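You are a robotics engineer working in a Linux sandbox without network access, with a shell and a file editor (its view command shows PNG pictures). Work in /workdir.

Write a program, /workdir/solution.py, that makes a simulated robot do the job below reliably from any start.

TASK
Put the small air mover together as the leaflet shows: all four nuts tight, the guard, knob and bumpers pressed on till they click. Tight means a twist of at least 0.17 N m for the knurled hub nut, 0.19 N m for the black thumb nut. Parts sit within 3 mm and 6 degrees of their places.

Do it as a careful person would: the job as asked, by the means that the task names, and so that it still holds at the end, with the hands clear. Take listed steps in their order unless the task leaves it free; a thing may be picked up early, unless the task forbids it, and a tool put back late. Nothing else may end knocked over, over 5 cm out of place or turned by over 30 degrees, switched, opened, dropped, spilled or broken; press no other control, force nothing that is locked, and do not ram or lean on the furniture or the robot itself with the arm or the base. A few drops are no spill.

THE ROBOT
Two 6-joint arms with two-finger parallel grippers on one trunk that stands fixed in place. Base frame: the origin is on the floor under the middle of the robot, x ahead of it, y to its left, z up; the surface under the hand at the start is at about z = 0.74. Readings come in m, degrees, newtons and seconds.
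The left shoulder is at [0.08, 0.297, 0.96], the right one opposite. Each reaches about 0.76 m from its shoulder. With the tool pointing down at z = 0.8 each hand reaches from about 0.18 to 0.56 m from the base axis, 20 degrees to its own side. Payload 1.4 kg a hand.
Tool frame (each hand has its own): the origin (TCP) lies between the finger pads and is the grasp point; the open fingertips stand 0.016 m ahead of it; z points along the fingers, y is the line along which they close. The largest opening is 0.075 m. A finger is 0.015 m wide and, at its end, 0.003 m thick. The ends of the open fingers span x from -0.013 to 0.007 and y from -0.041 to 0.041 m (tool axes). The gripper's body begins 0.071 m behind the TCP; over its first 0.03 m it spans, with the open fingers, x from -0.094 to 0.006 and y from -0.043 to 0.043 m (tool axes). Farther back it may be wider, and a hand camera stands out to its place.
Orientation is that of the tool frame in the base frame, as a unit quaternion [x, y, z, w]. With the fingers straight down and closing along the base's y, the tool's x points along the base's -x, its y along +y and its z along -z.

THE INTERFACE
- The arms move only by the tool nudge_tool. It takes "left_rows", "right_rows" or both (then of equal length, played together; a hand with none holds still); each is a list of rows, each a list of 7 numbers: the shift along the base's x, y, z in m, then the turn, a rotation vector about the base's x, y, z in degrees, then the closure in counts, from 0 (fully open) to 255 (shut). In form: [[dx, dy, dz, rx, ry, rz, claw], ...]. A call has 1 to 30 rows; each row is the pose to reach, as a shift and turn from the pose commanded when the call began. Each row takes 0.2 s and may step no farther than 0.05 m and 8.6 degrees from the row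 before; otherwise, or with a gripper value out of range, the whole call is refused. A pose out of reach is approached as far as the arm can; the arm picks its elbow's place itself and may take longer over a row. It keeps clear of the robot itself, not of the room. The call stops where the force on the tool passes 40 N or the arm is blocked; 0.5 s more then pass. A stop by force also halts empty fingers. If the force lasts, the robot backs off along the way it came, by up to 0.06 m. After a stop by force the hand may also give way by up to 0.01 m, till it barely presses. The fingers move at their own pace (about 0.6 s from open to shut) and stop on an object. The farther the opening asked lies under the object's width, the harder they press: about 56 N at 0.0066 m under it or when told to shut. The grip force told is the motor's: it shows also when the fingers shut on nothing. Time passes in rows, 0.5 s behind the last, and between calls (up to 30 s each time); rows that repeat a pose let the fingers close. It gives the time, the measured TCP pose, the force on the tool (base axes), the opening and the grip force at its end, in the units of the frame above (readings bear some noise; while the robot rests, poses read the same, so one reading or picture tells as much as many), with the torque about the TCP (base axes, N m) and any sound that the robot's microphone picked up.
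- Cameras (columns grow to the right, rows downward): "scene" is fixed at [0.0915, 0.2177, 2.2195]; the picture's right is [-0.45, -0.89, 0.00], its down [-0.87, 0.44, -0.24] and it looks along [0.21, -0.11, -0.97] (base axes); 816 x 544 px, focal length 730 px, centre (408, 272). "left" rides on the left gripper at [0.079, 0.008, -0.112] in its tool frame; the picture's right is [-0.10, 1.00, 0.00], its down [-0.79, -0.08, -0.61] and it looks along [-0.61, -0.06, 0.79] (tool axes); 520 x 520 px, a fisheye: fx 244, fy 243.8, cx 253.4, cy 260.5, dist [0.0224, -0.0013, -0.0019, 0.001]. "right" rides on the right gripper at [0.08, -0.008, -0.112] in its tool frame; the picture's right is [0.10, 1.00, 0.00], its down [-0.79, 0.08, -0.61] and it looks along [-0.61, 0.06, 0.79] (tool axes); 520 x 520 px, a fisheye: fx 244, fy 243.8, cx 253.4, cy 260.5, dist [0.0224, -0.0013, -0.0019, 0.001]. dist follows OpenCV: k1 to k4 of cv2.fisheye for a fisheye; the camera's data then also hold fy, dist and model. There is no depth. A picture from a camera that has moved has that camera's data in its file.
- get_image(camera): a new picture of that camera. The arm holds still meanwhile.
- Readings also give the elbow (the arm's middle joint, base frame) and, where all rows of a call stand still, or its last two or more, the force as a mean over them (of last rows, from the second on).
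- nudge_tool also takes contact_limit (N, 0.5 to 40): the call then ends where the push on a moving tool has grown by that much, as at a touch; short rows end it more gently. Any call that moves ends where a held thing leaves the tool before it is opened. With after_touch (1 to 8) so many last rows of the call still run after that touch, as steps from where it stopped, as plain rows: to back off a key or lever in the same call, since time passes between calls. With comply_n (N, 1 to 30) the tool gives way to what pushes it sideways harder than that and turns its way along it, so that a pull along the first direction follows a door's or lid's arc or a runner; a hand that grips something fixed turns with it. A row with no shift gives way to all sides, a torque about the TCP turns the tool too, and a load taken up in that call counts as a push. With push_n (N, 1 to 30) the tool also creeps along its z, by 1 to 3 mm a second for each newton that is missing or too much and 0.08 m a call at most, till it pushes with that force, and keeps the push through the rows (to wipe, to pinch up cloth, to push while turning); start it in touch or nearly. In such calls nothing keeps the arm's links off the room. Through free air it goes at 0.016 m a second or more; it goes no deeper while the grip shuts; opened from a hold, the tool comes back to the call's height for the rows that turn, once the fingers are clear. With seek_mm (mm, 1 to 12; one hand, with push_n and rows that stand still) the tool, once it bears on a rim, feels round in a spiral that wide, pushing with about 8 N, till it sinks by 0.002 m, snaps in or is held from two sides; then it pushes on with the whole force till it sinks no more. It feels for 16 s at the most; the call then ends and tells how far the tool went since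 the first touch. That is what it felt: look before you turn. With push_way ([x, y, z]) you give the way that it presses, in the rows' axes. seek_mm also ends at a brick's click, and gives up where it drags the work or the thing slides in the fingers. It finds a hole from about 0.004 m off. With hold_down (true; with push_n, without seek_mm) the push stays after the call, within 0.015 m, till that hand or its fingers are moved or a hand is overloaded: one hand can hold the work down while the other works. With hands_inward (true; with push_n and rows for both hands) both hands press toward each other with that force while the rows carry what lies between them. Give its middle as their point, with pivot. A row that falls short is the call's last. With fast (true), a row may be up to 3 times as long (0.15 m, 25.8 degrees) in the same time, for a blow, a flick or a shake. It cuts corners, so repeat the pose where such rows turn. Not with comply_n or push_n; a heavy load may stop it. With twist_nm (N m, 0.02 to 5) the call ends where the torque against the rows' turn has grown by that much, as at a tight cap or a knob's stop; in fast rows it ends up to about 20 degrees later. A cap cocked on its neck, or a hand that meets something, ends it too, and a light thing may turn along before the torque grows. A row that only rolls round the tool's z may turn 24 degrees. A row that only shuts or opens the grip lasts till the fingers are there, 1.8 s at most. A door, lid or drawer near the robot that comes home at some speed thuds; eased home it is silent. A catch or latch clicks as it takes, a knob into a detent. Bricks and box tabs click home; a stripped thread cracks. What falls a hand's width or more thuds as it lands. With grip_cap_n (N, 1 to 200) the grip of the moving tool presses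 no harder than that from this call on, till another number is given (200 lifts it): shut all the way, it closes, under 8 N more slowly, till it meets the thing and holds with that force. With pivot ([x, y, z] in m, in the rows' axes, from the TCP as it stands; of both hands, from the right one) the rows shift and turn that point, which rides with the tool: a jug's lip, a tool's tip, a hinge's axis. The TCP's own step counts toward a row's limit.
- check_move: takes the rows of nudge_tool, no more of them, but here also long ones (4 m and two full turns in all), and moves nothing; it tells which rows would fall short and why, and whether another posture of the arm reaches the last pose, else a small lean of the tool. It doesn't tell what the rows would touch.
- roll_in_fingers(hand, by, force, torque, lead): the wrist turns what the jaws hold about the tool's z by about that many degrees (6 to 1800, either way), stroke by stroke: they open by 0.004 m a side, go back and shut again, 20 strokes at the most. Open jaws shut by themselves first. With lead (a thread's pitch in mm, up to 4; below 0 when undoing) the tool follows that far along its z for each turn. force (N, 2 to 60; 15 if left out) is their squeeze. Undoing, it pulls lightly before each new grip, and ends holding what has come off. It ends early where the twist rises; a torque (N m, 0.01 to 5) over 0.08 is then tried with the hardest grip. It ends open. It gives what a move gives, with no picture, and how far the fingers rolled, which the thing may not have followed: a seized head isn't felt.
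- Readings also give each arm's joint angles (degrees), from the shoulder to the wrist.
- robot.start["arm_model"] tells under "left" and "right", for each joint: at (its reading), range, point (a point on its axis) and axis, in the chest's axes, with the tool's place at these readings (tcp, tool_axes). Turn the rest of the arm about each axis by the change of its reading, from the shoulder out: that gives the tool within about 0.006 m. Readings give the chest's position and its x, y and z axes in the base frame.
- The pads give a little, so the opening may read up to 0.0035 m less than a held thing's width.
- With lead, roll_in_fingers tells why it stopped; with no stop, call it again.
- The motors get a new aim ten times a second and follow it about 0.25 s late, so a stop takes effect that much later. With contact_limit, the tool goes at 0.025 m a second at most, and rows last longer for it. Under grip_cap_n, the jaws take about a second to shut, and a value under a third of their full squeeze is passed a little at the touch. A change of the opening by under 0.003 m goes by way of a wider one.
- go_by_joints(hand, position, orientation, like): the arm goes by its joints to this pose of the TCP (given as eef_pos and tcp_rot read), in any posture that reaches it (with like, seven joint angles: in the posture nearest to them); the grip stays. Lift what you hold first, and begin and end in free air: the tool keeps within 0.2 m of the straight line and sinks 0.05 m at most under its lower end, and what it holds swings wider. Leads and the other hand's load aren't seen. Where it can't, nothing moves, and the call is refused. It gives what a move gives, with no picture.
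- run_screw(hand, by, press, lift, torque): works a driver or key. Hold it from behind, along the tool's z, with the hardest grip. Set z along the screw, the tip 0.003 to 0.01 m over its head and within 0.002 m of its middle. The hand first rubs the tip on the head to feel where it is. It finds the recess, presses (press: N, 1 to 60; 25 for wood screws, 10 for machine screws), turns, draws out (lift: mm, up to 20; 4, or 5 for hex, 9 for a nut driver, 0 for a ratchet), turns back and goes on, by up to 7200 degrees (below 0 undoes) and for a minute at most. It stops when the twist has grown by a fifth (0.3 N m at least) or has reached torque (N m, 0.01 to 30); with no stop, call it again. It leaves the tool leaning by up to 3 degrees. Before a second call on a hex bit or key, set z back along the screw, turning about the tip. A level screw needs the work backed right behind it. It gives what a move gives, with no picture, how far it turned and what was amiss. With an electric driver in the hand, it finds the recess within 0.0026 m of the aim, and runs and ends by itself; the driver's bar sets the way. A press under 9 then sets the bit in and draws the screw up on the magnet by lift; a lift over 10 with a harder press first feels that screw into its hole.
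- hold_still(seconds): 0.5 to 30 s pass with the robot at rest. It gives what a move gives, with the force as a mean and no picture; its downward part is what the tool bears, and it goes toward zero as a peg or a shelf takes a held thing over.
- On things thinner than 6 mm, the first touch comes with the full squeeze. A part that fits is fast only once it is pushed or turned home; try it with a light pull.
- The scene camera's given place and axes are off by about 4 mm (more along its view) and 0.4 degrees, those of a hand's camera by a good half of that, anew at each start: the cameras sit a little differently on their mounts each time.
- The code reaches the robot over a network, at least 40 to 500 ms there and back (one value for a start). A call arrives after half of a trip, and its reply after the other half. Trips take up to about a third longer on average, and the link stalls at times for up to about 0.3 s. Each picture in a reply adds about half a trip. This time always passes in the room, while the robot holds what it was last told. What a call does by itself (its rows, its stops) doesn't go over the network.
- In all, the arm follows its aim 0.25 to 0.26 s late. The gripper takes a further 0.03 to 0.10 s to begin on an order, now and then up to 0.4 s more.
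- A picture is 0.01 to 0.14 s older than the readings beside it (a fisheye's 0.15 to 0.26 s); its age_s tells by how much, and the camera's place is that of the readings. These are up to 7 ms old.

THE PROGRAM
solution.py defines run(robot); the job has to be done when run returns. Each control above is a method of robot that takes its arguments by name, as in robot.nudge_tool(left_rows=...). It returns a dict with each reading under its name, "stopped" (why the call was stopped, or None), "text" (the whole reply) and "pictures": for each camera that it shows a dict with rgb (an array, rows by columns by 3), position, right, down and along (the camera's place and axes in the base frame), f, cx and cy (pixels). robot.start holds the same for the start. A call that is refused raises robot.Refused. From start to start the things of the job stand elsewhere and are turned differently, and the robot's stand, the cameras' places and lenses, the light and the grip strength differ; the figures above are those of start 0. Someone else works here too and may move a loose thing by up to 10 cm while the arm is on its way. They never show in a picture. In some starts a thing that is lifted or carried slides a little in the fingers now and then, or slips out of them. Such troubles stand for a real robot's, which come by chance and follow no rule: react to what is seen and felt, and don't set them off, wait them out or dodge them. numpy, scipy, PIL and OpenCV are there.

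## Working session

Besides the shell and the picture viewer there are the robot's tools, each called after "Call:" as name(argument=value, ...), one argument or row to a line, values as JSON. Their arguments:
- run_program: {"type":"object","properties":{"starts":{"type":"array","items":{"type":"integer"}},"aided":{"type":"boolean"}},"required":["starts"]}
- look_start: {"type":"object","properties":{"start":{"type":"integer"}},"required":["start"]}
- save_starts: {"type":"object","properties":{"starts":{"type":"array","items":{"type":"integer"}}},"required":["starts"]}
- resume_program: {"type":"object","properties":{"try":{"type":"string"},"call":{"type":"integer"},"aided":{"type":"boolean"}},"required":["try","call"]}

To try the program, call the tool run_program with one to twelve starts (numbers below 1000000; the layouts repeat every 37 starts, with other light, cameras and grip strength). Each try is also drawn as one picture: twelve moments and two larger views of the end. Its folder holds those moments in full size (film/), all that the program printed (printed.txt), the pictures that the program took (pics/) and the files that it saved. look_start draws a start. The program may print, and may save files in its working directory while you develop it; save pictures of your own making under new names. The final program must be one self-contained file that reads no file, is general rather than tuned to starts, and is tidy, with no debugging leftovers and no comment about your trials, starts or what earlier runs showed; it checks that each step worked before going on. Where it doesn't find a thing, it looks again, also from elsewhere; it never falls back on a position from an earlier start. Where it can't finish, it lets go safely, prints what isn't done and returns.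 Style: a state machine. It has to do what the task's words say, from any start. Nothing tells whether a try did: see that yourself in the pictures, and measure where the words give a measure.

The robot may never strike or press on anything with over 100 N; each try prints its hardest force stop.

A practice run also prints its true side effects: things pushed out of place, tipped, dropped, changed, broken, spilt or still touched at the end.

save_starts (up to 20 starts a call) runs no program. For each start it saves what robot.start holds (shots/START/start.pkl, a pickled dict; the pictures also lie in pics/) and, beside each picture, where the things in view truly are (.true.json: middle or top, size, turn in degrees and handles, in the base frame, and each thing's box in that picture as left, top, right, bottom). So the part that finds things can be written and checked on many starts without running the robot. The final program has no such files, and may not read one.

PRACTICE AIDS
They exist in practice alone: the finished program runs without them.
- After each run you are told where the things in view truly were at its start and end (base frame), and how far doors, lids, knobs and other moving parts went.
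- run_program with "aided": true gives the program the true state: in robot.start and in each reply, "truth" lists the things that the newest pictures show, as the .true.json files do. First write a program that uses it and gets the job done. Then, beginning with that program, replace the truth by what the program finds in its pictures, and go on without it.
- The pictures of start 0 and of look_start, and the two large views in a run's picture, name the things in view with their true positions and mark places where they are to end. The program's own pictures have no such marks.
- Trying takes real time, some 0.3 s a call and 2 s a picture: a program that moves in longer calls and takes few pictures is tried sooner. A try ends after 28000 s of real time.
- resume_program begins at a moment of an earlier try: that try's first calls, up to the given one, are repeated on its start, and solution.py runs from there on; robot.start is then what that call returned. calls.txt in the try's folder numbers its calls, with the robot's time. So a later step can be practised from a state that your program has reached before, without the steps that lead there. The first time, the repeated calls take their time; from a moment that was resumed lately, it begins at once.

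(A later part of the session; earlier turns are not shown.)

```bash
cd /workdir; cat src/a_base.py src/b_shapes.py
```

```text
"""Assembles the small air mover with two arms and their hand cameras.

Every part has a simple solid model. The models' edges are fitted to the hand cameras' pictures, and one
Kalman filter keeps the poses of the parts together with the errors of the arms and the camera mounts.
A state machine works through the leaflet: find a part, pick it, line it up, set it in, fasten and check it.
Lengths are in metres and angles in radians, except in the part models (mm) and where degrees are named.
"""
import collections
import contextlib
import enum
import functools
import itertools
from dataclasses import dataclass, replace

import cv2
import numpy as np
from scipy import linalg, ndimage, signal
from scipy.spatial.transform import Rotation

MM = 1e-3
DEG = np.pi / 180
TABLE = 0.74
UP = np.array([0.0, 0.0, 1.0])


# ---------------------------------------------------------------- poses

def turn(vector):
    return cv2.Rodrigues(np.asarray(vector, float))[0]


def turn_of(matrix):
    return Rotation.from_matrix(matrix).as_rotvec()


def about(axis, angle):
    """Rotation matrices about the x, y or z axis (0, 1, 2)."""
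    c, s = np.cos(angle), np.sin(angle)
    i, j = (axis + 1) % 3, (axis + 2) % 3
    R = np.zeros(np.shape(angle) + (3, 3))
    R[..., axis, axis] = 1
    R[..., i, i], R[..., i, j], R[..., j, i], R[..., j, j] = c, -s, s, c
    return R


def frame(R, p):
    T = np.zeros(np.broadcast_shapes(np.shape(R)[:-2], np.shape(p)[:-1]) + (4, 4))
    T[..., :3, :3], T[..., :3, 3], T[..., 3, 3] = R, p, 1
    return T


def upright(x, y, z, yaw=0.0):
    return frame(about(2, yaw), [x, y, z])


def inverse(T):
    return np.linalg.inv(T)


def shifted(T, offset):
    return frame(T[..., :3, :3], T[..., :3, 3] + offset)


def carried(T, points):
    """Points given in the frame (or frames) T, in the outer frame."""
    return points @ np.swapaxes(T[..., :3, :3], -1, -2) + T[..., None, :3, 3]


def yaw_of(T):
    return np.arctan2(T[1, 0], T[0, 0])


def wrapped(angle, period=2 * np.pi):
    return (angle + period / 2) % period - period / 2


def norm(v):
    return np.linalg.norm(v, axis=-1)


def difference(A, B):
    """The shift and turn that take pose B to pose A."""
    return np.concatenate([A[..., :3, 3] - B[..., :3, 3], turn_of(A[..., :3, :3] @ B[:3, :3].T)], -1)


def nudged(T, step):
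    return frame(turn(step[..., 3:]) @ T[:3, :3], T[:3, 3] + step[..., :3])


def lever(arm):
    """Takes a small shift and turn at one point to those at a point this far from it."""
    M = np.eye(6)
    M[:3, 3:] = np.cross(arm, np.eye(3))
    return M


def both(R):
    return np.kron(np.eye(2), R)


# ---------------------------------------------------------------- the arm's joints

ROOTS = {'left': np.array([0.06, 0.3, 0.96]), 'right': np.array([0.06, -0.3, 0.96])}
DOWN = np.diag([-1.0, 1.0, -1.0])
WRIST = np.array([-0.044, 0.0, -0.1663])
UPPER_ARM, FOREARM, FOREARM_RISE, WRIST_LINK = 0.264, 0.245, 0.06, 0.074
JOINT_LOW = np.array([-140, -80, 34, -84, -80, -114]) * DEG
JOINT_HIGH = np.array([140, 112, 165, 85, 80, 114]) * DEG


def pointing(heading, tilt):
    """The tool's orientation: jaws level, fingers leaning from straight down toward the heading."""
    return about(2, heading) @ about(1, -np.asarray(tilt)) @ DOWN


def tool_at(root, q):
    """The tool's pose for the joints: swing, shoulder, elbow, wrist pitch, wrist lean and roll."""
    swing, a, elbow, wrist, lean, roll = np.moveaxis(q, -1, 0)
    b = a + elbow - np.pi / 2
    c = b + wrist - np.pi / 2
    out = 0.02 + UPPER_ARM * np.sin(a) + FOREARM * np.cos(b) + FOREARM_RISE * np.sin(b) - WRIST_LINK * np.sin(c)
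    high = UPPER_ARM * np.cos(a) - FOREARM * np.sin(b) + FOREARM_RISE * np.cos(b) - WRIST_LINK * np.cos(c)
    R = about(2, swing) @ about(1, c) @ about(0, lean) @ about(2, roll) @ DOWN
    return frame(R, root + np.stack([out * np.cos(swing), out * np.sin(swing), high], -1) - R @ WRIST)


def joints_for(root, T):
    """The joints for a tool pose; out of reach, the elbow comes out straight."""
    x, y, z = np.moveaxis(T[..., :3, 3] + T[..., :3, :3] @ WRIST - root, -1, 0)
    swing = np.arctan2(y, x)
    M = about(2, -swing) @ T[..., :3, :3] @ DOWN
    pitch = np.arctan2(M[..., 0, 2], M[..., 2, 2])
    out = np.hypot(x, y) - 0.02 + WRIST_LINK * np.sin(pitch)
    high = z + WRIST_LINK * np.cos(pitch)
    fore = np.hypot(FOREARM, FOREARM_RISE)
    bend = np.arccos(np.clip((out ** 2 + high ** 2 - UPPER_ARM ** 2 - fore ** 2) / (2 * UPPER_ARM * fore), -1, 1))
    shoulder = np.arctan2(out, high) - np.arctan2(fore * np.sin(bend), UPPER_ARM + fore * np.cos(bend))
    elbow = bend + np.arctan2(FOREARM_RISE, FOREARM)
    return np.stack([swing, shoulder, elbow, pitch + np.pi - shoulder - elbow,
                     -np.arcsin(np.clip(M[..., 1, 2], -1, 1)), np.arctan2(M[..., 1, 0], M[..., 1, 1])], -1)


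def joint_room(q):
    return np.minimum(q - JOINT_LOW, JOINT_HIGH - q).min(-1)


# ---------------------------------------------------------------- solid models

# Colours relative to the table top: the top face and the side face.
PAINT = {
    'orange': ((1.5, 0.8, 0.4), (1.0, 0.45, 0.16)),
    'black': ((0.45, 0.45, 0.47), (0.22, 0.22, 0.23)),
    'finger': ((0.3, 0.3, 0.3), (0.3, 0.3, 0.3)),
    'steel': ((1.25, 1.25, 1.25), (0.75, 0.75, 0.75)),
    'copper': ((1.3, 0.85, 0.55), (1.3, 0.85, 0.55)),
    'white': ((1.5, 1.48, 1.38), (0.95, 0.92, 0.85)),
    'blue': ((0.35, 0.55, 1.1), (0.12, 0.25, 0.6)),
    'grey': ((0.86, 0.88, 0.94), (0.5, 0.51, 0.55)),
    'yellow': ((1.5, 1.3, 0.45), (1.0, 0.8, 0.15)),
    'brass': ((0.8, 0.6, 0.2), (0.7, 0.5, 0.15)),
    'green': ((0.4, 0.85, 0.6), (0.25, 0.58, 0.38)),
    'wood': ((1.15, 0.85, 0.52), (0.85, 0.58, 0.32)),
    'label': ((1.6, 1.6, 1.45), (1.6, 1.6, 1.45)),
}
# How these colours mix on a thing's ends, sides and bores, by how it is lit.
LIGHTS = {'plain': np.eye(3), 'shaded': [[0.25, 0.75, 0], [0, 1, 0], [0, 0, 1]], 'lying': [[0, 1, 0], [0.6, 0.4, 0], [0, 0, 1]]}
FAR = 9.0


@dataclass
class Tube:
    """An upright cylinder, with or without a bore, or an arc of one (mm, degrees)."""
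    paint: str
    centre: tuple
    radius: float
    z: tuple
    bore: float = 0.0
    arc: tuple = (0, 360)


@dataclass
class Block:
    """A box, turned about the z axis; with other spans at its top, a wedge (mm, degrees)."""
    paint: str
    x: tuple
    y: tuple
    z: tuple
    yaw: float = 0.0
    top: tuple = None

    def corners(self):
        spans = [(self.x, self.y), self.top or (self.x, self.y)]
        points = [[(x[i], y[j], z) for i, j in ((0, 0), (1, 0), (1, 1), (0, 1))] for (x, y), z in zip(spans, self.z)]
        return np.array(points) * MM @ about(2, self.yaw * DEG).T


class Shape:
    """Tubes and blocks that rays can be cast at, with points along their edges.

    A shiny shape may look lighter or darker than what is behind it.
    """

    def __init__(self, pieces, shiny=False):
        self.shiny = shiny
        tubes = [p for p in pieces if isinstance(p, Tube)]
        blocks = [p for p in pieces if isinstance(p, Block)]
        self.tubes = np.array([[*t.centre, t.radius, *t.z, t.bore] for t in tubes]).reshape(-1, 6) * MM
        self.arcs = np.array([t.arc for t in tubes]).reshape(-1, 2) * DEG
        colours = np.array([[*PAINT[p.paint], PAINT[p.paint][1]] for p in tubes + blocks])
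        colours[:len(tubes), 2][self.tubes[:, 5] < 20 * MM] *= 0.4
        self.colours = {light: mixing @ colours for light, mixing in LIGHTS.items()}
        points, tangents, flanks, planes = [], [], [], []

        def spread(length, least):
            n = max(least, int(length / (4 * MM)))
            return (np.arange(n) + 0.5) / max(n, 1)

        for k, ((x, y, radius, z0, z1, bore), (a0, a1)) in enumerate(zip(self.tubes, self.arcs)):
            for r, z in itertools.product([radius, bore] if bore else [radius], (z0, z1)):
                a = a0 + (a1 - a0) * spread(r * (a1 - a0), 24 if r > 8 * MM else 12)
                points.append(np.c_[x + r * np.cos(a), y + r * np.sin(a), z + 0 * a])
                tangents.append(np.c_[-np.sin(a), np.cos(a), 0 * a])
            flanks += [(k, z0 + f * (z1 - z0), side) for f in spread(z1 - z0, 0) for side in (1, -1)]
        for block in blocks:
            low, high = block.corners()
            low_next, high_next = np.roll(low, -1, 0), np.roll(high, -1, 0)
            for p, q in zip(np.r_[low, high, low], np.r_[low_next, high_next, high]):
                f = spread(norm(q - p), 4 * int(norm(q - p) > 3.5 * MM))[:, None]
                points.append(p + f * (q - p))
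                tangents.append(np.tile((q - p) / norm(q - p), (len(f), 1)))
            normals = np.r_[[UP, -UP], np.cross(low_next - low, high - low)]
            planes.append(np.c_[normals, (normals * np.r_[high[:1], low[:1], low]).sum(1)])
        self.points, self.tangents = np.vstack(points), np.vstack(tangents)
        self.flanks = np.array(flanks).reshape(-1, 3)
        self.planes = np.array(planes).reshape(-1, 6, 4)
        self.low, self.high = self.points.min(0), self.points.max(0)
        self.middle = (self.low + self.high) / 2
        self.radius = norm(self.points - self.middle).max() + 2 * MM
        self.tips = self.tubes[self.tubes[:, 2] < 8 * MM][:, [0, 1, 4]]
        self.field = None

    def edges(self, eye):
        """Edge points and their tangents, with the outlines of the tubes as seen from the eye."""
        tubes = self.tubes[self.flanks[:, 0].astype(int)]
        d = eye[:2] - tubes[:, :2]
        a = np.arctan2(d[:, 1], d[:, 0]) + self.flanks[:, 2] * np.arccos(np.minimum(tubes[:, 2] / norm(d), 1))
        outline = np.c_[tubes[:, :2] + tubes[:, 2:3] * np.c_[np.cos(a), np.sin(a)], self.flanks[:, 1]]
        return np.r_[self.points, outline], np.r_[self.tangents, np.tile(UP, (len(a), 1))]

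    def cast(self, origins, rays, light='plain'):
        """The depth at which each ray meets the shape, and the colour there."""
        rays = np.where(np.abs(rays) < 1e-9, 1e-9, rays)
        dx, dy, dz = rays.T[..., None]
        x, y, radius, z0, z1, bore = self.tubes.T
        ox, oy, oz = origins[:, :1] - x, origins[:, 1:2] - y, origins[:, 2:]
        partial = self.arcs[:, 1] - self.arcs[:, 0] < 6.28
        a0, a1 = self.arcs[partial].T

        def hits(t, inside):
            if partial.any():
                a = np.arctan2((oy + t * dy)[:, partial], (ox + t * dx)[:, partial])
                inside[:, partial] &= (a - a0) % (2 * np.pi) < a1 - a0
            return np.where(inside & (t > 0), t, FAR)

        t = (np.where(dz < 0, z1, z0) - oz) / dz
        r2 = (ox + t * dx) ** 2 + (oy + t * dy) ** 2
        ends = hits(t, (r2 < radius ** 2) & (r2 >= bore ** 2))
        A, B, walls = dx * dx + dy * dy, ox * dx + oy * dy, []
        for r, sign in ((radius, -1), (bore, 1)):
            square = B * B - A * (ox * ox + oy * oy - r * r)
            t = (sign * np.sqrt(np.maximum(square, 0)) - B) / A
            walls.append(hits(t, (square > 0) & (oz + t * dz > z0) & (oz + t * dz < z1)))
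        normals = self.planes[..., :3].transpose(1, 2, 0)
        rate = rays @ normals + 1e-30
        t = (self.planes[..., 3].T[:, None] - origins @ normals) / rate
        entry = np.where(rate < 0, t, -FAR)
        first = entry.max(0)
        first = np.where((first > 0) & (first < np.where(rate > 0, t, FAR).min(0)), first, FAR)
        depths = np.hstack([ends, np.where(entry[0] == first, first, FAR), walls[0], first, walls[1]])
        best = depths.argmin(1)
        face, piece = np.divmod(best, len(self.colours[light]))
        return depths[np.arange(len(rays)), best], self.colours[light][piece, face]

    def distance(self, points):
        """How far the points lie from the shape and from the space under it, up to 0.03 m."""
        cell, margin = 1.5 * MM, 30 * MM
        corner = self.low - [margin, margin, 0]
        if self.field is None:
            x, y, z = (np.arange(a, b + margin, cell) for a, b in zip(corner, self.high))
            origins = np.stack(np.meshgrid(x, y, [1.0], indexing='ij'), -1).reshape(-1, 3)
            heights = 1 - self.cast(origins, np.tile(-UP, (len(origins), 1)))[0].reshape(len(x), len(y))
            self.field = (ndimage.distance_transform_edt(heights[..., None] < z) * cell - cell / 2).astype(np.float32)
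        index = (points - corner) / cell
        index[:, 2] = np.maximum(index[:, 2], 0)
        near = ((index >= 0) & (index <= np.array(self.field.shape) - 1)).all(1)
        result = np.full(len(points), margin)
        result[near] = np.minimum(ndimage.map_coordinates(self.field, index[near].T, order=1), margin)
        return result

    def resting(self, lean):
        """The shape's pose when it leans so far about its x axis, with its middle over the origin."""
        R = about(0, lean)
        return frame(R, [*-R[:2] @ self.middle, -(self.points @ R[2]).min()])

    @functools.lru_cache(None)
    def footprint(self):
        """Points on the table that cover the ground under the shape."""
        cell = np.clip(self.radius / 9, 6 * MM, 12 * MM)
        x, y = (np.linspace(a, b, 2 + int((b - a) / cell)) for a, b in zip(self.low[:2], self.high[:2]))
        points = np.stack(np.meshgrid(x, y, [0.0], indexing='ij'), -1).reshape(-1, 3)
        under = (self.distance(points) < cell / 3).reshape(len(x), len(y))
        return points[ndimage.binary_fill_holes(under).ravel()]


def polar(radius, degrees):
    return radius * np.cos(degrees * DEG), radius * np.sin(degrees * DEG)


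# The shells' frames: the origin under the middle of the round wall, x toward the snout.
O = (0, 0)
PINS = [polar(42, a) for a in (90, 210, 330)]
POSTS = [polar(102, a) for a in (-5, 130, 250)]
PEGS = [polar(73, a) for a in (70, 190, 310)]
KNOB_SHAFT, SOCKET, SLOT = (70, -116), (22, -116), (126.1, 54)


def shell_walls(height):
    return [Tube('orange', O, 90, (0, height), 86, (90, 374)),
            Block('orange', (0, 134.8), (86, 90), (0, height)),
            Block('orange', (83.2, 134.8), (18, 22), (0, height))]


SHAPES = {
    'lower': Shape(
        shell_walls(42.2)
        + [Tube('orange', O, 89, (0, 5)), Block('orange', (0, 134.8), (19, 89), (0, 5)),
           Block('orange', (9.5, 79.7), (-95.7, -40), (0, 5))]
        + [Block('orange', x, y, (0, 42.2)) for x in ((119, 123.2), (129, 133)) for y in ((21, 27.7), (80.3, 87))]
        + [Tube('orange', c, 3, (5, 29)) for c in PINS] + [Tube('steel', c, 3, (29, 31.2)) for c in PINS]
        + [Tube('orange', c, 7.7, (0, 86.2)) for c in POSTS] + [Tube('steel', c, 2.5, (86.2, 103.6)) for c in POSTS]
        + [Block('black', (2.7, 89.5), (-137.2, -94.7), (0, 14.2)),
           Block('black', (48.5, 91.6), (-137.4, -94.6), (14.2, 32)),
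           Tube('black', KNOB_SHAFT, 2.5, (32, 43)), Tube('steel', KNOB_SHAFT, 2.5, (43, 44)),
           Tube('black', SOCKET, 17.8, (14.2, 32), 13.3)]),
    'upper': Shape(
        shell_walls(46.8)
        + [Tube('orange', O, 89, (43.8, 46.8), 50.7), Tube('orange', O, 55, (43.8, 60.7), 49.7),
           Block('orange', (55, 134.8), (19, 89), (43.8, 46.8)), Block('orange', (0, 56), (60, 89), (43.8, 46.8)),
           Block('label', (66.6, 129), (43.2, 69.8), (46.8, 47))]
        + [Tube('orange', c, 12.8, (43.7, 46.8), 3.5) for c in POSTS]
        + [Tube('orange', c, 3.7, (46.8, 55.3)) for c in PEGS]),
    'motor': Shape(
        [Tube('steel', O, 24.6, (0, 22.3)), Tube('steel', O, 7.6, (22.3, 27)), Tube('steel', O, 3.7, (27, 62.7))]
        + [Tube('steel', c, 9.3, (0, 2), 4) for c in PINS]
        + [Block('steel', (20, 37), (-6.9, 6.9), (0, 2), a) for a in (90, 210, 330)]
        + [Block('copper', (12.4, 20.5), (-1.7, 1.7), (22.3, 22.4), a) for a in range(0, 360, 30)], shiny=True),
    'impeller': Shape([Tube('white', O, 66.4, (0, 27.8), 55.3), Tube('white', O, 65.4, (0, 3.2), 3.8),
                       Tube('white', O, 12.9, (3.2, 22.7), 3.8)]),
    'guard': Shape([Tube('black', O, 54.7, (0, 9.7)), Tube('black', O, 12.2, (9.7, 27))]),
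    'mount': Shape([Tube('blue', O, 9.95, (0.2, 13.2), 4.2)]),
    'nut': Shape([Tube('black', O, 12.55, (4, 14.6), 3.1), Tube('black', O, 7.5, (0, 4), 3.1)]),
    'hub nut': Shape([Tube('brass', O, 11.75, (4.6, 13.5), 4.1), Tube('brass', O, 7, (0, 4.6), 4.1)]),
    'bumper': Shape([Tube('grey', O, 9.95, (0.2, 17)), Tube('finger', O, 3.9, (0.1, 0.2))]),
    'knob': Shape([Tube('yellow', O, 13.4, (0.2, 17.4)), Tube('brass', O, 3.3, (0.1, 0.2))]),
    'capacitor': Shape([Tube('green', O, 12.8, (0, 45.7)), Tube('steel', O, 10.2, (45.7, 45.8))]),
    'grille': Shape([Block('black', (-2.2, 2.2), (-28.8, 28.8), (0, 78)),
                     Block('black', (-2.2, 2.2), (-31.2, 31.2), (0, 36.2))]),
    'stand': Shape([Block('wood', (-17.8, 17.8), (-21.9, 21.9), (0, 5)),
                    Block('wood', (-11.5, -3), (-21.9, 21.9), (5, 21)),
                    Block('wood', (3, 11.5), (-21.9, 21.9), (5, 21))]),
}
CASING = Shape([Tube('orange', O, 91, (0, 91)), Tube('orange', O, 55, (91, 105)), Block('orange', (0, 135), (18, 90), (0, 91)),
                Block('black', (2, 92), (-138, -60), (0, 62))] + [Tube('orange', c, 13, (0, 106)) for c in POSTS])

# A finger's sections in the tool's frame: z, the x of its back edge, its thickness.
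FINGER = [(-68, -95, 24.4), (-53, -90, 24.2), (-11.5, -29, 7.0), (16, -7, 2.9)]
# The hand's body, its camera and the camera's bracket as boxes: their low and high corners in the tool's frame.
HAND_BOXES = np.array([[(-94, -60, -190), (9, 60, -70)], [(70, -21, -132), (98, 21, -104)],
                       [(9, -10, -130), (74, 10, -110)]]) * MM


def gripper_shape(gap):
    """The fingers at this opening and the body behind them."""
    pieces = [Block('finger', (-94, 9), (-60, 60), (-100, -68))]
    for side, ((z0, x0, t0), (z1, x1, t1)) in itertools.product((1, -1), zip(FINGER, FINGER[1:])):
        y0, y1 = (sorted([side * gap / MM / 2, side * (gap / MM / 2 + t)]) for t in (t0, t1))
        pieces.append(Block('finger', (x0, 7), y0, (z0, z1), top=((x1, 7), y1)))
    shape = Shape(pieces)
    x, y, z = shape.points.T
    slanted = (x > 6.9 * MM) & (np.abs(y) > gap / 2 + 2 * MM) & (z > -62 * MM) & (np.abs(shape.tangents[:, 2]) > 0.5)
    shape.points, shape.tangents = shape.points[slanted], shape.tangents[slanted]
    return shape


def gripper_points(gap):
    """Points on the outside of the hand, in the tool's frame."""
    z, back, thickness = np.array(FINGER).T
    points = []
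    for level in (16, 12, 8, 3, -3, -10, -17, -25, -34, -43, -53, -66):
        x0, t = np.interp(level, z, back), np.interp(level, z, thickness)
        for x in np.linspace(7, x0, 3 + int((7 - x0) / 15)):
            points += [(x, side * (gap / MM / 2 + y), level) for side in (1, -1) for y in (0, t)]
    points += itertools.product(np.linspace(-94, 9, 6), np.linspace(-60, 60, 7), [-70])
    points += itertools.product((74, 96), (-19, 0, 19), (-108, -130))
    points += itertools.product((20, 40, 58), [0], [-114])
    points += itertools.product((-80, -110, -140), (-32, 0, 32), (-130, -190))
    return np.array(points) * MM
```

```bash
cd /workdir; cat src/e_find.py src/f_world.py
```

```text
# ---------------------------------------------------------------- finding things in a picture

# The paint that gives each thing away, and the height and radius (mm) of the blob that it makes.
BLOBS = {'lower': ('orange', 22, 85), 'upper': ('orange', 35, 85), 'impeller': ('white', 28, 25),
         'guard': ('black', 6, 54), 'stand': ('wood', 12, 22), 'capacitor': ('green', 20, 16),
         'knob': ('yellow', 10, 14), 'hub nut': ('brass', 7, 12), 'mount': ('blue', 7, 10),
         'nut': ('black', 8, 13), 'motor': ('copper', 22, 12), 'bumper': ('grey', 6, 11)}
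# The turn after which a thing looks and fits the same again; round things are not listed.
PERIOD = {'lower': 360 * DEG, 'upper': 360 * DEG, 'knob': 360 * DEG, 'motor': 120 * DEG,
          'grille': 180 * DEG, 'stand': 180 * DEG}
# The leans, in quarter turns, in which a part may come to rest after a fall or a knock.
TOPPLES = {'mount': (1,), 'nut': (1, 2), 'hub nut': (1, 2), 'bumper': (1, 2), 'knob': (1, 2), 'capacitor': (1, 2)}


def postures(thing, place):
    """The poses in which the thing may rest at this place."""
    leans = (0, *TOPPLES.get(thing.kind, ())) if thing.upset else (0,)
    return [upright(*place[:2], TABLE, yaw * DEG) @ thing.shape.resting(lean * 90 * DEG)
            for lean in leans for yaw in range(0, 360, 30 if lean == 1 else 360)]


def tints(colour):
    """Hue and saturation as three channels that sum to nought, plus a little of the brightness."""
    grey = colour.mean(-1, keepdims=True) + 0.12
    return ((colour + 0.12) / grey - 1 + 0.2 * np.log(grey / 1.12)).astype(np.float32)


def saturation(tint):
    return norm(tint - tint.mean(-1, keepdims=True))


class Chart:
    """A picture laid onto a level plane, without the things already known: it suggests where a thing may be."""

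    def __init__(self, picture, bodies, kind, raised):
        paint, height, radius = BLOBS[kind]
        self.picture, self.paint = picture, paint
        self.cell = np.clip(radius / 5, 2.5, 6) * MM
        self.radius = radius * MM / self.cell
        eye = picture.pose[:3, 3]
        x, y = np.arange(0.16, 0.86, self.cell), eye[1] + np.arange(-0.4, 0.4, self.cell)
        self.points = np.stack(np.meshgrid(x, y, [TABLE + (height + raised) * MM], indexing='ij'), -1)[:, :, 0]
        pixels = picture.project(self.points)
        self.open = picture.sample(picture.uncovered(bodies), pixels / 4) * (norm(self.points - eye) < 0.46)
        self.tint = tints(picture.sample(picture.colour, pixels))
        self.bare = (saturation(self.tint) < 0.07) & (np.abs(self.tint.mean(-1)) < 0.15)

    def blurred(self, values, width):
        weights = self.open.astype(np.float32)
        blur = lambda image: cv2.GaussianBlur(image.astype(np.float32), (0, 0), width * self.radius)
        return blur(values * weights) / (blur(weights) + 0.02)

    def ringed(self, values, radius, waves=0):
        """The mean of the values on a ring round each cell, weighted by so many waves along the ring."""
        size = int(radius / self.cell) + 3
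        x, y = np.mgrid[-size:size + 1, -size:size + 1] * self.cell
        ring = np.exp(1j * waves * np.arctan2(y, x)) * (np.abs(np.hypot(x, y) - radius) < 4.5 * MM)
        return signal.fftconvolve(values * self.open, ring / np.abs(ring).sum(), 'same')

    def spokes(self):
        """How clearly the motor's twelve copper bars stand round each cell; the phase tells how they are turned."""
        return self.ringed(np.clip(self.tint[..., 0] - self.tint[..., 2], -0.1, 0.3), 16.5 * MM, 12)

    def rims(self):
        """How clearly the impeller's bright rim runs round each cell."""
        grey = self.tint.mean(-1)
        return self.ringed(np.clip(grey - self.blurred(grey, 0.4), -0.04, 0.04), 61 * MM).real

    def stains(self):
        """How much the paint stands out at each cell from bare table round it."""
        wanted = tints(np.mean(PAINT[self.paint], 0))
        wanted = wanted if saturation(wanted) > 0.1 else np.full(3, -0.1)
        along = self.tint @ wanted / norm(wanted)
        like = np.clip(along - 0.8 * norm(self.tint - along[..., None] * wanted / norm(wanted)), -0.1, None)
        like = np.minimum(like, 1.3 * norm(wanted) + 0.1)
        score = (self.blurred(like, 0.55) - self.blurred(like, 1.6)) * np.minimum(self.blurred(self.bare, 2), 0.35)
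        return score * (cv2.GaussianBlur(self.open.astype(np.float32), (0, 0), 0.55 * self.radius) > 0.55)

    def blobs(self, count):
        """The cells where the thing most likely is."""
        if self.paint == 'copper':
            score = np.abs(self.spokes()) / 3
        else:
            score = self.rims() / 2 if self.paint == 'white' else self.stains()
        in_reach = np.min([norm((self.points - root)[..., :2]) for root in ROOTS.values()], 0) < 0.735
        cells = np.argwhere((score == ndimage.maximum_filter(score, int(2 * self.radius))) & (score > 0.005) & in_reach)
        return cells[np.argsort(-score[tuple(cells.T)])[:count]]

    def best_shift(self, group, cell):
        """Slides a drawing of the group round this cell; returns how well it fits at best, and the shift."""
        size, slack = int(1.9 * self.radius), int(0.7 * self.radius)
        window = np.stack(np.meshgrid(*[np.arange(-size, size + 1)] * 2, [0], indexing='ij'), -1)[:, :, 0]
        rays = (self.points[tuple(cell)] + window * self.cell - self.picture.pose[:3, 3]).reshape(-1, 3)
        drawn = tints(self.picture.cast(group, rays / norm(rays)[:, None])[2]).reshape(window.shape)
        around = lambda image: cv2.getRectSubPix(
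            image.astype(np.float32), (2 * (size + slack) + 1,) * 2, (float(cell[1]), float(cell[0])))
        seen = [around(self.tint[..., k] * self.open) for k in range(3)] + [around(self.open)]
        weights = [2 * drawn[..., k] for k in range(3)] + [-norm(drawn) ** 2]
        gain = sum(cv2.matchTemplate(a, np.ascontiguousarray(b), cv2.TM_CCORR) for a, b in zip(seen, weights))
        return gain.max(), np.r_[np.array(np.unravel_index(gain.argmax(), gain.shape)) - slack, 0] * self.cell

    def guesses(self, group, cell):
        """Poses in which the group's first thing may stand at this blob."""
        thing, before = group[0], group[0].local
        spot = upright(*self.points[tuple(cell)][:2], TABLE)
        if thing.kind not in PERIOD or thing.kind == 'knob':
            return postures(thing, spot[:3, 3])
        if thing.kind == 'motor':
            return spot @ upright(0, 0, 0, np.angle(self.spokes()[tuple(cell)]) / 12 + np.arange(4) * 30 * DEG)
        tried = []
        for yaw in np.arange(0, PERIOD[thing.kind] - DEG, 20 * DEG):
            thing.local = spot @ upright(0, 0, 0, yaw)
            gain, shift = self.best_shift(group, cell)
            if gain > 0:
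                tried.append((gain, shifted(thing.local, shift)))
        thing.local = before
        return [pose for _, pose in sorted(tried, key=lambda t: -t[0])[:3]]


def colour_errors(picture, group, bodies):
    """How far the group's hue and its brightness, against the table beside it, are from the model's."""
    corners = picture.project(np.vstack([carried(b.pose, b.shape.points) for b in group]))
    low, high = corners.min(0), corners.max(0)
    pixels = np.stack(np.meshgrid(*np.linspace(1.4 * low - 0.4 * high, 1.4 * high - 0.4 * low, 28).T), -1).reshape(-1, 2)
    pixels = pixels[picture.sample(picture.valid, pixels) > 0]
    if len(pixels) < 50:
        return np.full(2, np.inf)
    _, who, drawn = picture.cast(bodies, picture.rays(pixels))
    seen = picture.sample(picture.colour, pixels)
    own = np.isin(who, [bodies.index(b) for b in group])
    table = (who < 0) & (saturation(tints(seen)) < 0.12)
    if own.sum() < 30 or table.sum() < 30:
        return np.full(2, np.inf)
    off = np.median(tints(seen[own] / np.median(seen[table], 0)) - tints(drawn[own]), 0)
    return np.array([saturation(off), abs(off.mean()) / 0.2])


def pointer_turn(picture, knob, bodies):
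    """How far the dark line on the knob is turned from the model's y axis, if it shows clearly."""
    radii, across = np.arange(4.5, 11.6, 0.5), np.arange(-3, 3.1, 0.25)

    def pixels(angles, sideways):
        points = np.stack(np.broadcast_arrays(-sideways, radii[:, None], 17.6), -1).reshape(-1, 3) * MM
        return picture.project(carried(knob.pose @ frame(about(2, angles), np.zeros(3)), points))

    angles = np.arange(-180, 180, 3) * DEG
    fan = pixels(angles, np.zeros(1))
    clear = picture.cast(bodies, picture.rays(fan.reshape(-1, 2)))[1] == bodies.index(knob)
    light = picture.sample(picture.colour, fan)[..., :2].mean(-1)
    dark = np.median(1 - light / (ndimage.median_filter(light, (23, 1), mode='wrap') + 0.05), 1)
    dark = ndimage.gaussian_filter1d(dark, 1.3, mode='wrap')
    lead = dark.max() - np.roll(dark, -dark.argmax())[10:-10].max()
    if lead < 0.05 or (clear * picture.sample(picture.valid, fan).ravel()).mean() < 0.85:
        return None
    angle = angles[dark.argmax()]
    for _ in range(2):
        light = picture.sample(picture.colour, pixels(angle, across))[:, :2].mean(1).reshape(len(radii), -1)
        dark = np.maximum(1 - light / (np.linspace(light[:, 0], light[:, -1], len(across)).T + 1e-3), 0) ** 2
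        middles = dark @ across / (dark.sum(1) + 1e-9)
        angle += np.polyfit(np.r_[0, radii], np.r_[0, middles], 1, w=np.r_[0.25, np.ones(len(radii))])[0]
    return angle

# ---------------------------------------------------------------- the table and what stands on it

STAND_FRONT, STAND_TOP = 0.165, 0.905
# Places for a hand: the arm's swing outward (degrees), its reach, its height, and the tool's tilt and turn (degrees).
PARKING = (40, 0.27, 0.96, 10, 0)
LOOKOUTS = [(-50, 0.36, 0.92, 10, 0), (-40, 0.52, 0.92, 25, 0), (-15, 0.58, 0.92, 25, 0), (15, 0.52, 0.92, 20, 0),
            (-5, 0.34, 0.92, 10, 0), (35, 0.36, 0.92, 10, 0)]
MORE_LOOKOUTS = [(swing, reach, 0.9, tilt, 30 * side) for side in (1, -1)
                 for reach, tilt, swings in ((0.28, 0, (-60, -20, 20)), (0.43, 10, (25, -5, -30, -50)), (0.56, 30, (-30, -5, 15)))
                 for swing in swings]


def flat(shift, yaw):
    """The covariance of something that stands on a level seat."""
    return spread([shift, shift, 0.15], [0.1, 0.1, yaw])


def evidence(bodies):
    """How much the edges that the last fit found outweigh those that it missed."""
    match, shown = joint_match(bodies)
    return max(match - 0.55, 0) * shown


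class World:
    """The arms and the things: looking at them, finding them, and moving among them.

    A thing that is not where it should be counts as unseen, but stays an obstacle until it is found again.
    The tool poses in which the present step has failed are kept, so that it is tried another way.
    """

    # The share of its edges that a thing must show to count as there: in plain view, and under a held part.
    SURE, HIDDEN = 0.42, 0.25

    def __init__(self, robot):
        self.belief = Belief()
        self.arms = [Arm(robot, self.belief, name) for name in ('left', 'right')]
        self.things = [self.belief.add(Body(kind, SHAPES[kind], None, upright(-FAR, 0, TABLE)), flat(1, 1))
                       for kind in [*BLOBS, 'grille'] for _ in range(3 if kind in ('mount', 'nut', 'bumper') else 1)]
        stand = self.first('stand')
        self.belief.reset(self.first('grille'), stand, shifted(stand.pose, 5 * MM * UP), spread(0.7, 1))
        self.bounds = np.array([[0.45, 0.0], [0.45, 0.0]])
        self.failures = []

    def first(self, kind):
        return next(thing for thing in self.things if thing.kind == kind)

    def group(self, thing):
        """The thing with all that sits on it."""
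        return [thing] + [b for b in self.things if b.root is thing and b is not thing]

    def scene(self, arm):
        return [arm.fingers] + [b for b in self.things if b.root.seen]

    def unseen(self):
        return [b for b in self.things if b.parent is None and not b.seen]

    def widen_bounds(self):
        """The table is known to reach at least as far as things have been seen standing on it."""
        points = [carried(b.pose, b.shape.footprint())[:, :2] for b in self.things if b.parent is None and b.seen]
        points = np.vstack([self.bounds] + points)
        self.bounds = np.array([points.min(0), points.max(0)])

    def calibrate(self, arm, picture):
        """Finds how the camera sits on the hand from the outline of the fingers."""
        saved = self.belief.saved()
        self.belief.fit(picture, arm.camera, [arm.fingers], [arm.fingers], Belief.WIDE)
        if arm.fingers.match > 0.68:
            arm.fingers.seen = True
        else:
            self.belief.restore(saved)

    def look(self, arm, schedule=Belief.NARROW, enough=SURE):
        """Takes a picture, fits the things in it, and looks in it for those that are missing."""
        picture = arm.picture()
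        bodies = self.scene(arm)
        arm.grey = picture.balance(bodies, arm.grey)
        for body in [arm.fingers] + self.things:
            body.match, body.shown = 0.0, 0
        if not arm.fingers.seen:
            self.calibrate(arm, picture)
            if not arm.fingers.seen:
                return picture
        subjects = [b for b in bodies if norm(b.place - arm.camera.place) < 0.35 + 3 * b.shape.radius
                    and b.root.parent in (None, arm)]
        saved = self.belief.saved()
        start = self.best_start(arm, picture, subjects, bodies)
        self.belief.fit(picture, arm.camera, subjects, bodies, schedule, start=start)
        scores = {b: joint_match(self.group(b)) for b in subjects[1:] if b.root is b}
        weak = [b for b, (match, shown) in scores.items() if shown and match < (0.3 if b.parent else enough)]
        if weak:
            self.belief.restore(saved)
            self.belief.fit(picture, arm.camera, [b for b in subjects if b.root not in weak], bodies, schedule, start=start)
        for thing in weak:
            if thing.parent is None and scores[thing][1] >= 12 + 400 * thing.shape.radius:
                thing.seen = self.regain(arm, picture, thing)
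                thing.upset |= not thing.seen
        for kind in BLOBS:
            self.find(arm, picture, [b for b in self.unseen() if b.kind == kind])
        self.read_pointer(arm, picture)
        return picture

    def read_pointer(self, arm, picture):
        """Learns how the knob is turned from the line on it; a far, flat or shaded view counts for little."""
        knob = self.first('knob')
        sight, axis = arm.camera.place - knob.place, knob.pose[:3, 2]
        if knob.match < 0.5 or norm(sight) > 0.3 or sight @ axis < 0.03 or knob.lean:
            return
        off = pointer_turn(picture, knob, self.scene(arm))
        if off is not None:
            shaded = norm(knob.place - arm.pose[:3, 3]) < 0.025
            error = (45 if shaded else 18) * DEG * norm(sight) ** 2 * (norm(sight) / (sight @ axis)) ** 2.5
            spin = np.r_[0, 0, 0, knob.local[:3, 2]]
            self.belief.loosen(knob, np.outer(spin, spin) * max(abs(off) - 3 * error, 0) ** 2)
            turning = self.belief.motion(knob, knob.place) - self.belief.motion(arm.camera, knob.place)
            self.belief.observe(axis @ turning[3:], off, error)

    def look_from(self, arm, post):
        goal = arm.post(*post)
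        if joint_room(arm.joints(goal)) > 0:
            self.travel(arm, goal)
            self.look(arm, Belief.WIDE)

    def lose(self, thing, place=None):
        x, y, _ = thing.place if place is None else place
        self.belief.reset(thing, None, upright(x, y, TABLE), flat(30, 30))
        thing.seen, thing.upset = False, True

    def best_start(self, arm, picture, subjects, bodies):
        """While the camera's bearing is poorly known, tries the fit from several sides of the estimate."""
        H = self.belief.motion(arm.camera, arm.camera.place)[3:]
        variances, axes = np.linalg.eigh(H @ self.belief.P @ H.T)
        ways = self.belief.P @ H.T @ axes / np.sqrt(variances)
        if variances[-1] < (1.5 * DEG) ** 2 or len(subjects) < 2:
            return None
        saved, tried = self.belief.saved(), []
        for start in [0 * ways[:, 0], *(1.3 * ways[:, 1:].T), *(-1.3 * ways[:, 1:].T)]:
            self.belief.fit(picture, arm.camera, subjects, bodies, Belief.WIDE[:3], start=start)
            tried.append((joint_match(subjects[1:])[0], start))
            self.belief.restore(saved)
        return max(tried, key=lambda t: t[0])[1]

    def regain(self, arm, picture, thing):
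        """Tries whether the thing has only been pushed a little."""
        saved = self.belief.saved()
        self.belief.loosen(thing, flat(8, 4))
        self.belief.fit(picture, arm.camera, self.group(thing), self.scene(arm), Belief.WIDE)
        if joint_match(self.group(thing))[0] > 0.5:
            return True
        self.belief.restore(saved)
        return False

    def find(self, arm, picture, missing):
        """Tries the missing things, all of one kind, at the likeliest blobs and keeps those that fit."""
        if not missing:
            return
        covered = self.first('upper').root is missing[0] is self.first('lower')
        chart = Chart(picture, self.scene(arm), missing[0].kind, 40 * covered)
        for cell in chart.blobs(len(missing) + 2):
            thing = min(missing, key=lambda b: norm(b.place - chart.points[tuple(cell)]))
            if self.try_poses(arm, picture, thing, chart.guesses(self.group(thing), cell)):
                missing.remove(thing)
            if not missing:
                return

    def try_poses(self, arm, picture, thing, poses, to_beat=0.0):
        """Keeps the thing in the pose that fits best, if that beats this score."""
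        saved = self.belief.saved()
        best = to_beat, saved
        for pose in poses:
            best = max(best, (self.trial(arm, picture, thing, pose), self.belief.saved()), key=lambda t: t[0])
            self.belief.restore(saved)
        self.belief.restore(best[1])
        return best[0] > to_beat

    def judge_posture(self, arm, picture, thing):
        """From close by, tries whether a thing that may have toppled rests in another way than was thought."""
        others = [pose for pose in postures(thing, carried(thing.pose, thing.shape.middle[None])[0])
                  if pose[:3, 2] @ thing.pose[:3, 2] < 0.8]
        if others and thing.seen and thing.parent is None:
            self.try_poses(arm, picture, thing, others, 1.1 * evidence([thing]))

    def trial(self, arm, picture, thing, pose):
        """Fits the thing from this pose on; returns the evidence for it, or nought if it does not look right there."""
        self.belief.reset(thing, None, pose, flat(30, 12))
        thing.seen, picture.pose = True, arm.camera.pose
        group, bodies = self.group(thing), self.scene(arm)
        coloured = saturation(tints(np.array(PAINT[BLOBS[thing.kind][0]][1]))) > 0.1
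        limits = np.array([0.6, 0.85] if coloured else [0.12, 0.55 if thing.kind == 'nut' else 0.4])
        if (colour_errors(picture, group, bodies) > limits + [0.25, 0.45]).any():
            return 0
        well_placed = thing.shape.radius < 0.02 or thing.kind == 'motor'
        self.belief.fit(picture, arm.camera, group, bodies, Belief.WIDE[int(well_placed):], 0.5)
        match, shown = joint_match(group)
        if match < 0.7 or shown < 1050 * sum(b.shape.radius for b in group):
            return 0
        if thing.kind == 'bumper' and not thing.upset and self.match_as(arm, picture, thing, SHAPES['nut']) > match - 0.1:
            return 0
        return evidence(group) * (colour_errors(picture, group, bodies) < limits).all()

    def match_as(self, arm, picture, thing, shape):
        """How well another shape would fit in the thing's place."""
        saved = self.belief.saved()
        thing.shape = shape
        self.belief.loosen(thing, flat(30, 12))
        self.belief.fit(picture, arm.camera, [thing], self.scene(arm), Belief.WIDE[1:])
        match = thing.match
        self.belief.restore(saved)
        picture.pose = arm.camera.pose
        return match

    def obstacles(self, ignore=None):
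        return [b for b in self.things if b is not ignore and not b.held]

    def clearance(self, poses, points, ignore=None):
        """For each tool pose, how far the hand, with these points on it, stays from all things (0.03 m at most)."""
        placed, things = carried(poses, points), self.obstacles(ignore)
        x, _, z = np.moveaxis(placed, -1, 0)
        stand = np.maximum(x - STAND_FRONT, z - STAND_TOP)
        leaflet = max(self.bounds[1, 0], 0.6) + 0.025 + 0.7 * (z - TABLE) - x
        room = np.minimum.reduce([b.distance(placed) for b in things] + [z - TABLE + 8 * MM, stand, leaflet]).min(-1)
        tips = carried(inverse(poses), np.vstack([carried(b.pose, b.shape.tips) for b in things]))[..., None, :]
        beyond = np.maximum(np.maximum(HAND_BOXES[:, 0] - tips, tips - HAND_BOXES[:, 1]), 0)
        return np.minimum(room, norm(beyond).min((-1, -2)) - 3 * MM)

    def blinded(self, arm, poses, ignore):
        """For each tool pose, whether something stands between the camera and the fingertips."""
        sight = carried(poses, np.outer(np.linspace(0.2, 0.8, 12), arm.mount[:3, 3]))
        return np.min([b.distance(sight) for b in self.obstacles(ignore)], (0, -1)) < 0

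    def route(self, arm, goal):
        """Joint readings along a free way to the goal: straight up, over on an arc, and straight down."""
        points, best = arm.outline(), None
        heights = (0, 0.025, 0.05, 0.09, 0.13)
        ends = []
        for pose in (arm.pose, goal):
            q = arm.joints(shifted(pose, np.outer(heights, UP)))
            ends.append(q[:1 + int(np.cumprod(joint_room(q[1:]) > -2 * DEG).sum())])
        s = np.linspace(0, 1, 25)[:, None]
        arc = np.sin(np.pi / 2 * np.minimum(1, 3 * np.minimum(s, 1 - s))) * [0, -DEG, 0, 0, 0, 0]
        at_ends = self.clearance(np.array([arm.pose, goal]), points)
        options = itertools.product(range(len(ends[0])), range(len(ends[1])), (0, 6, 13, 22, 35))
        for i, j, lift in sorted(options, key=lambda o: heights[o[0]] + heights[o[1]] + o[2] / 100):
            q = ends[0][i] * (1 - s) + ends[1][j] * s + lift * arc
            poses = arm.true_at(q)
            wanted = np.minimum.reduce([np.full(len(q), 0.02),
                                        at_ends[0] - MM + 0.5 * norm(poses[:, :3, 3] - arm.pose[:3, 3]),
                                        at_ends[1] - MM + 0.5 * norm(poses[:, :3, 3] - goal[:3, 3])])
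            lack = (wanted - self.clearance(poses, points)).max()
            if best is None or lack < best[0]:
                best = lack, np.r_[ends[0][1:i + 1], q[1:], ends[1][:j][::-1]]
            if lack <= 0:
                break
        if best[0] > 0.012:
            raise Trouble('there is no free way for the hand')
        return best[1]

    def travel(self, arm, goal):
        """Takes the hand to the goal through free air, once the other one is out of the way."""
        for other in self.arms:
            if other is not arm:
                self.park(other)
        self.fly(arm, goal)

    def park(self, arm):
        goal = arm.post(*PARKING)
        if norm(arm.pose[:3, 3] - goal[:3, 3]) > 0.04:
            self.fly(arm, goal)

    def fly(self, arm, goal):
        stopped = arm.play(arm.paced(tool_at(arm.root, self.route(arm, goal)), 0.038), 2)
        arm.rebase(0.5)
        if stopped:
            raise Trouble(f'the {arm.name} arm was stopped on its way')
```

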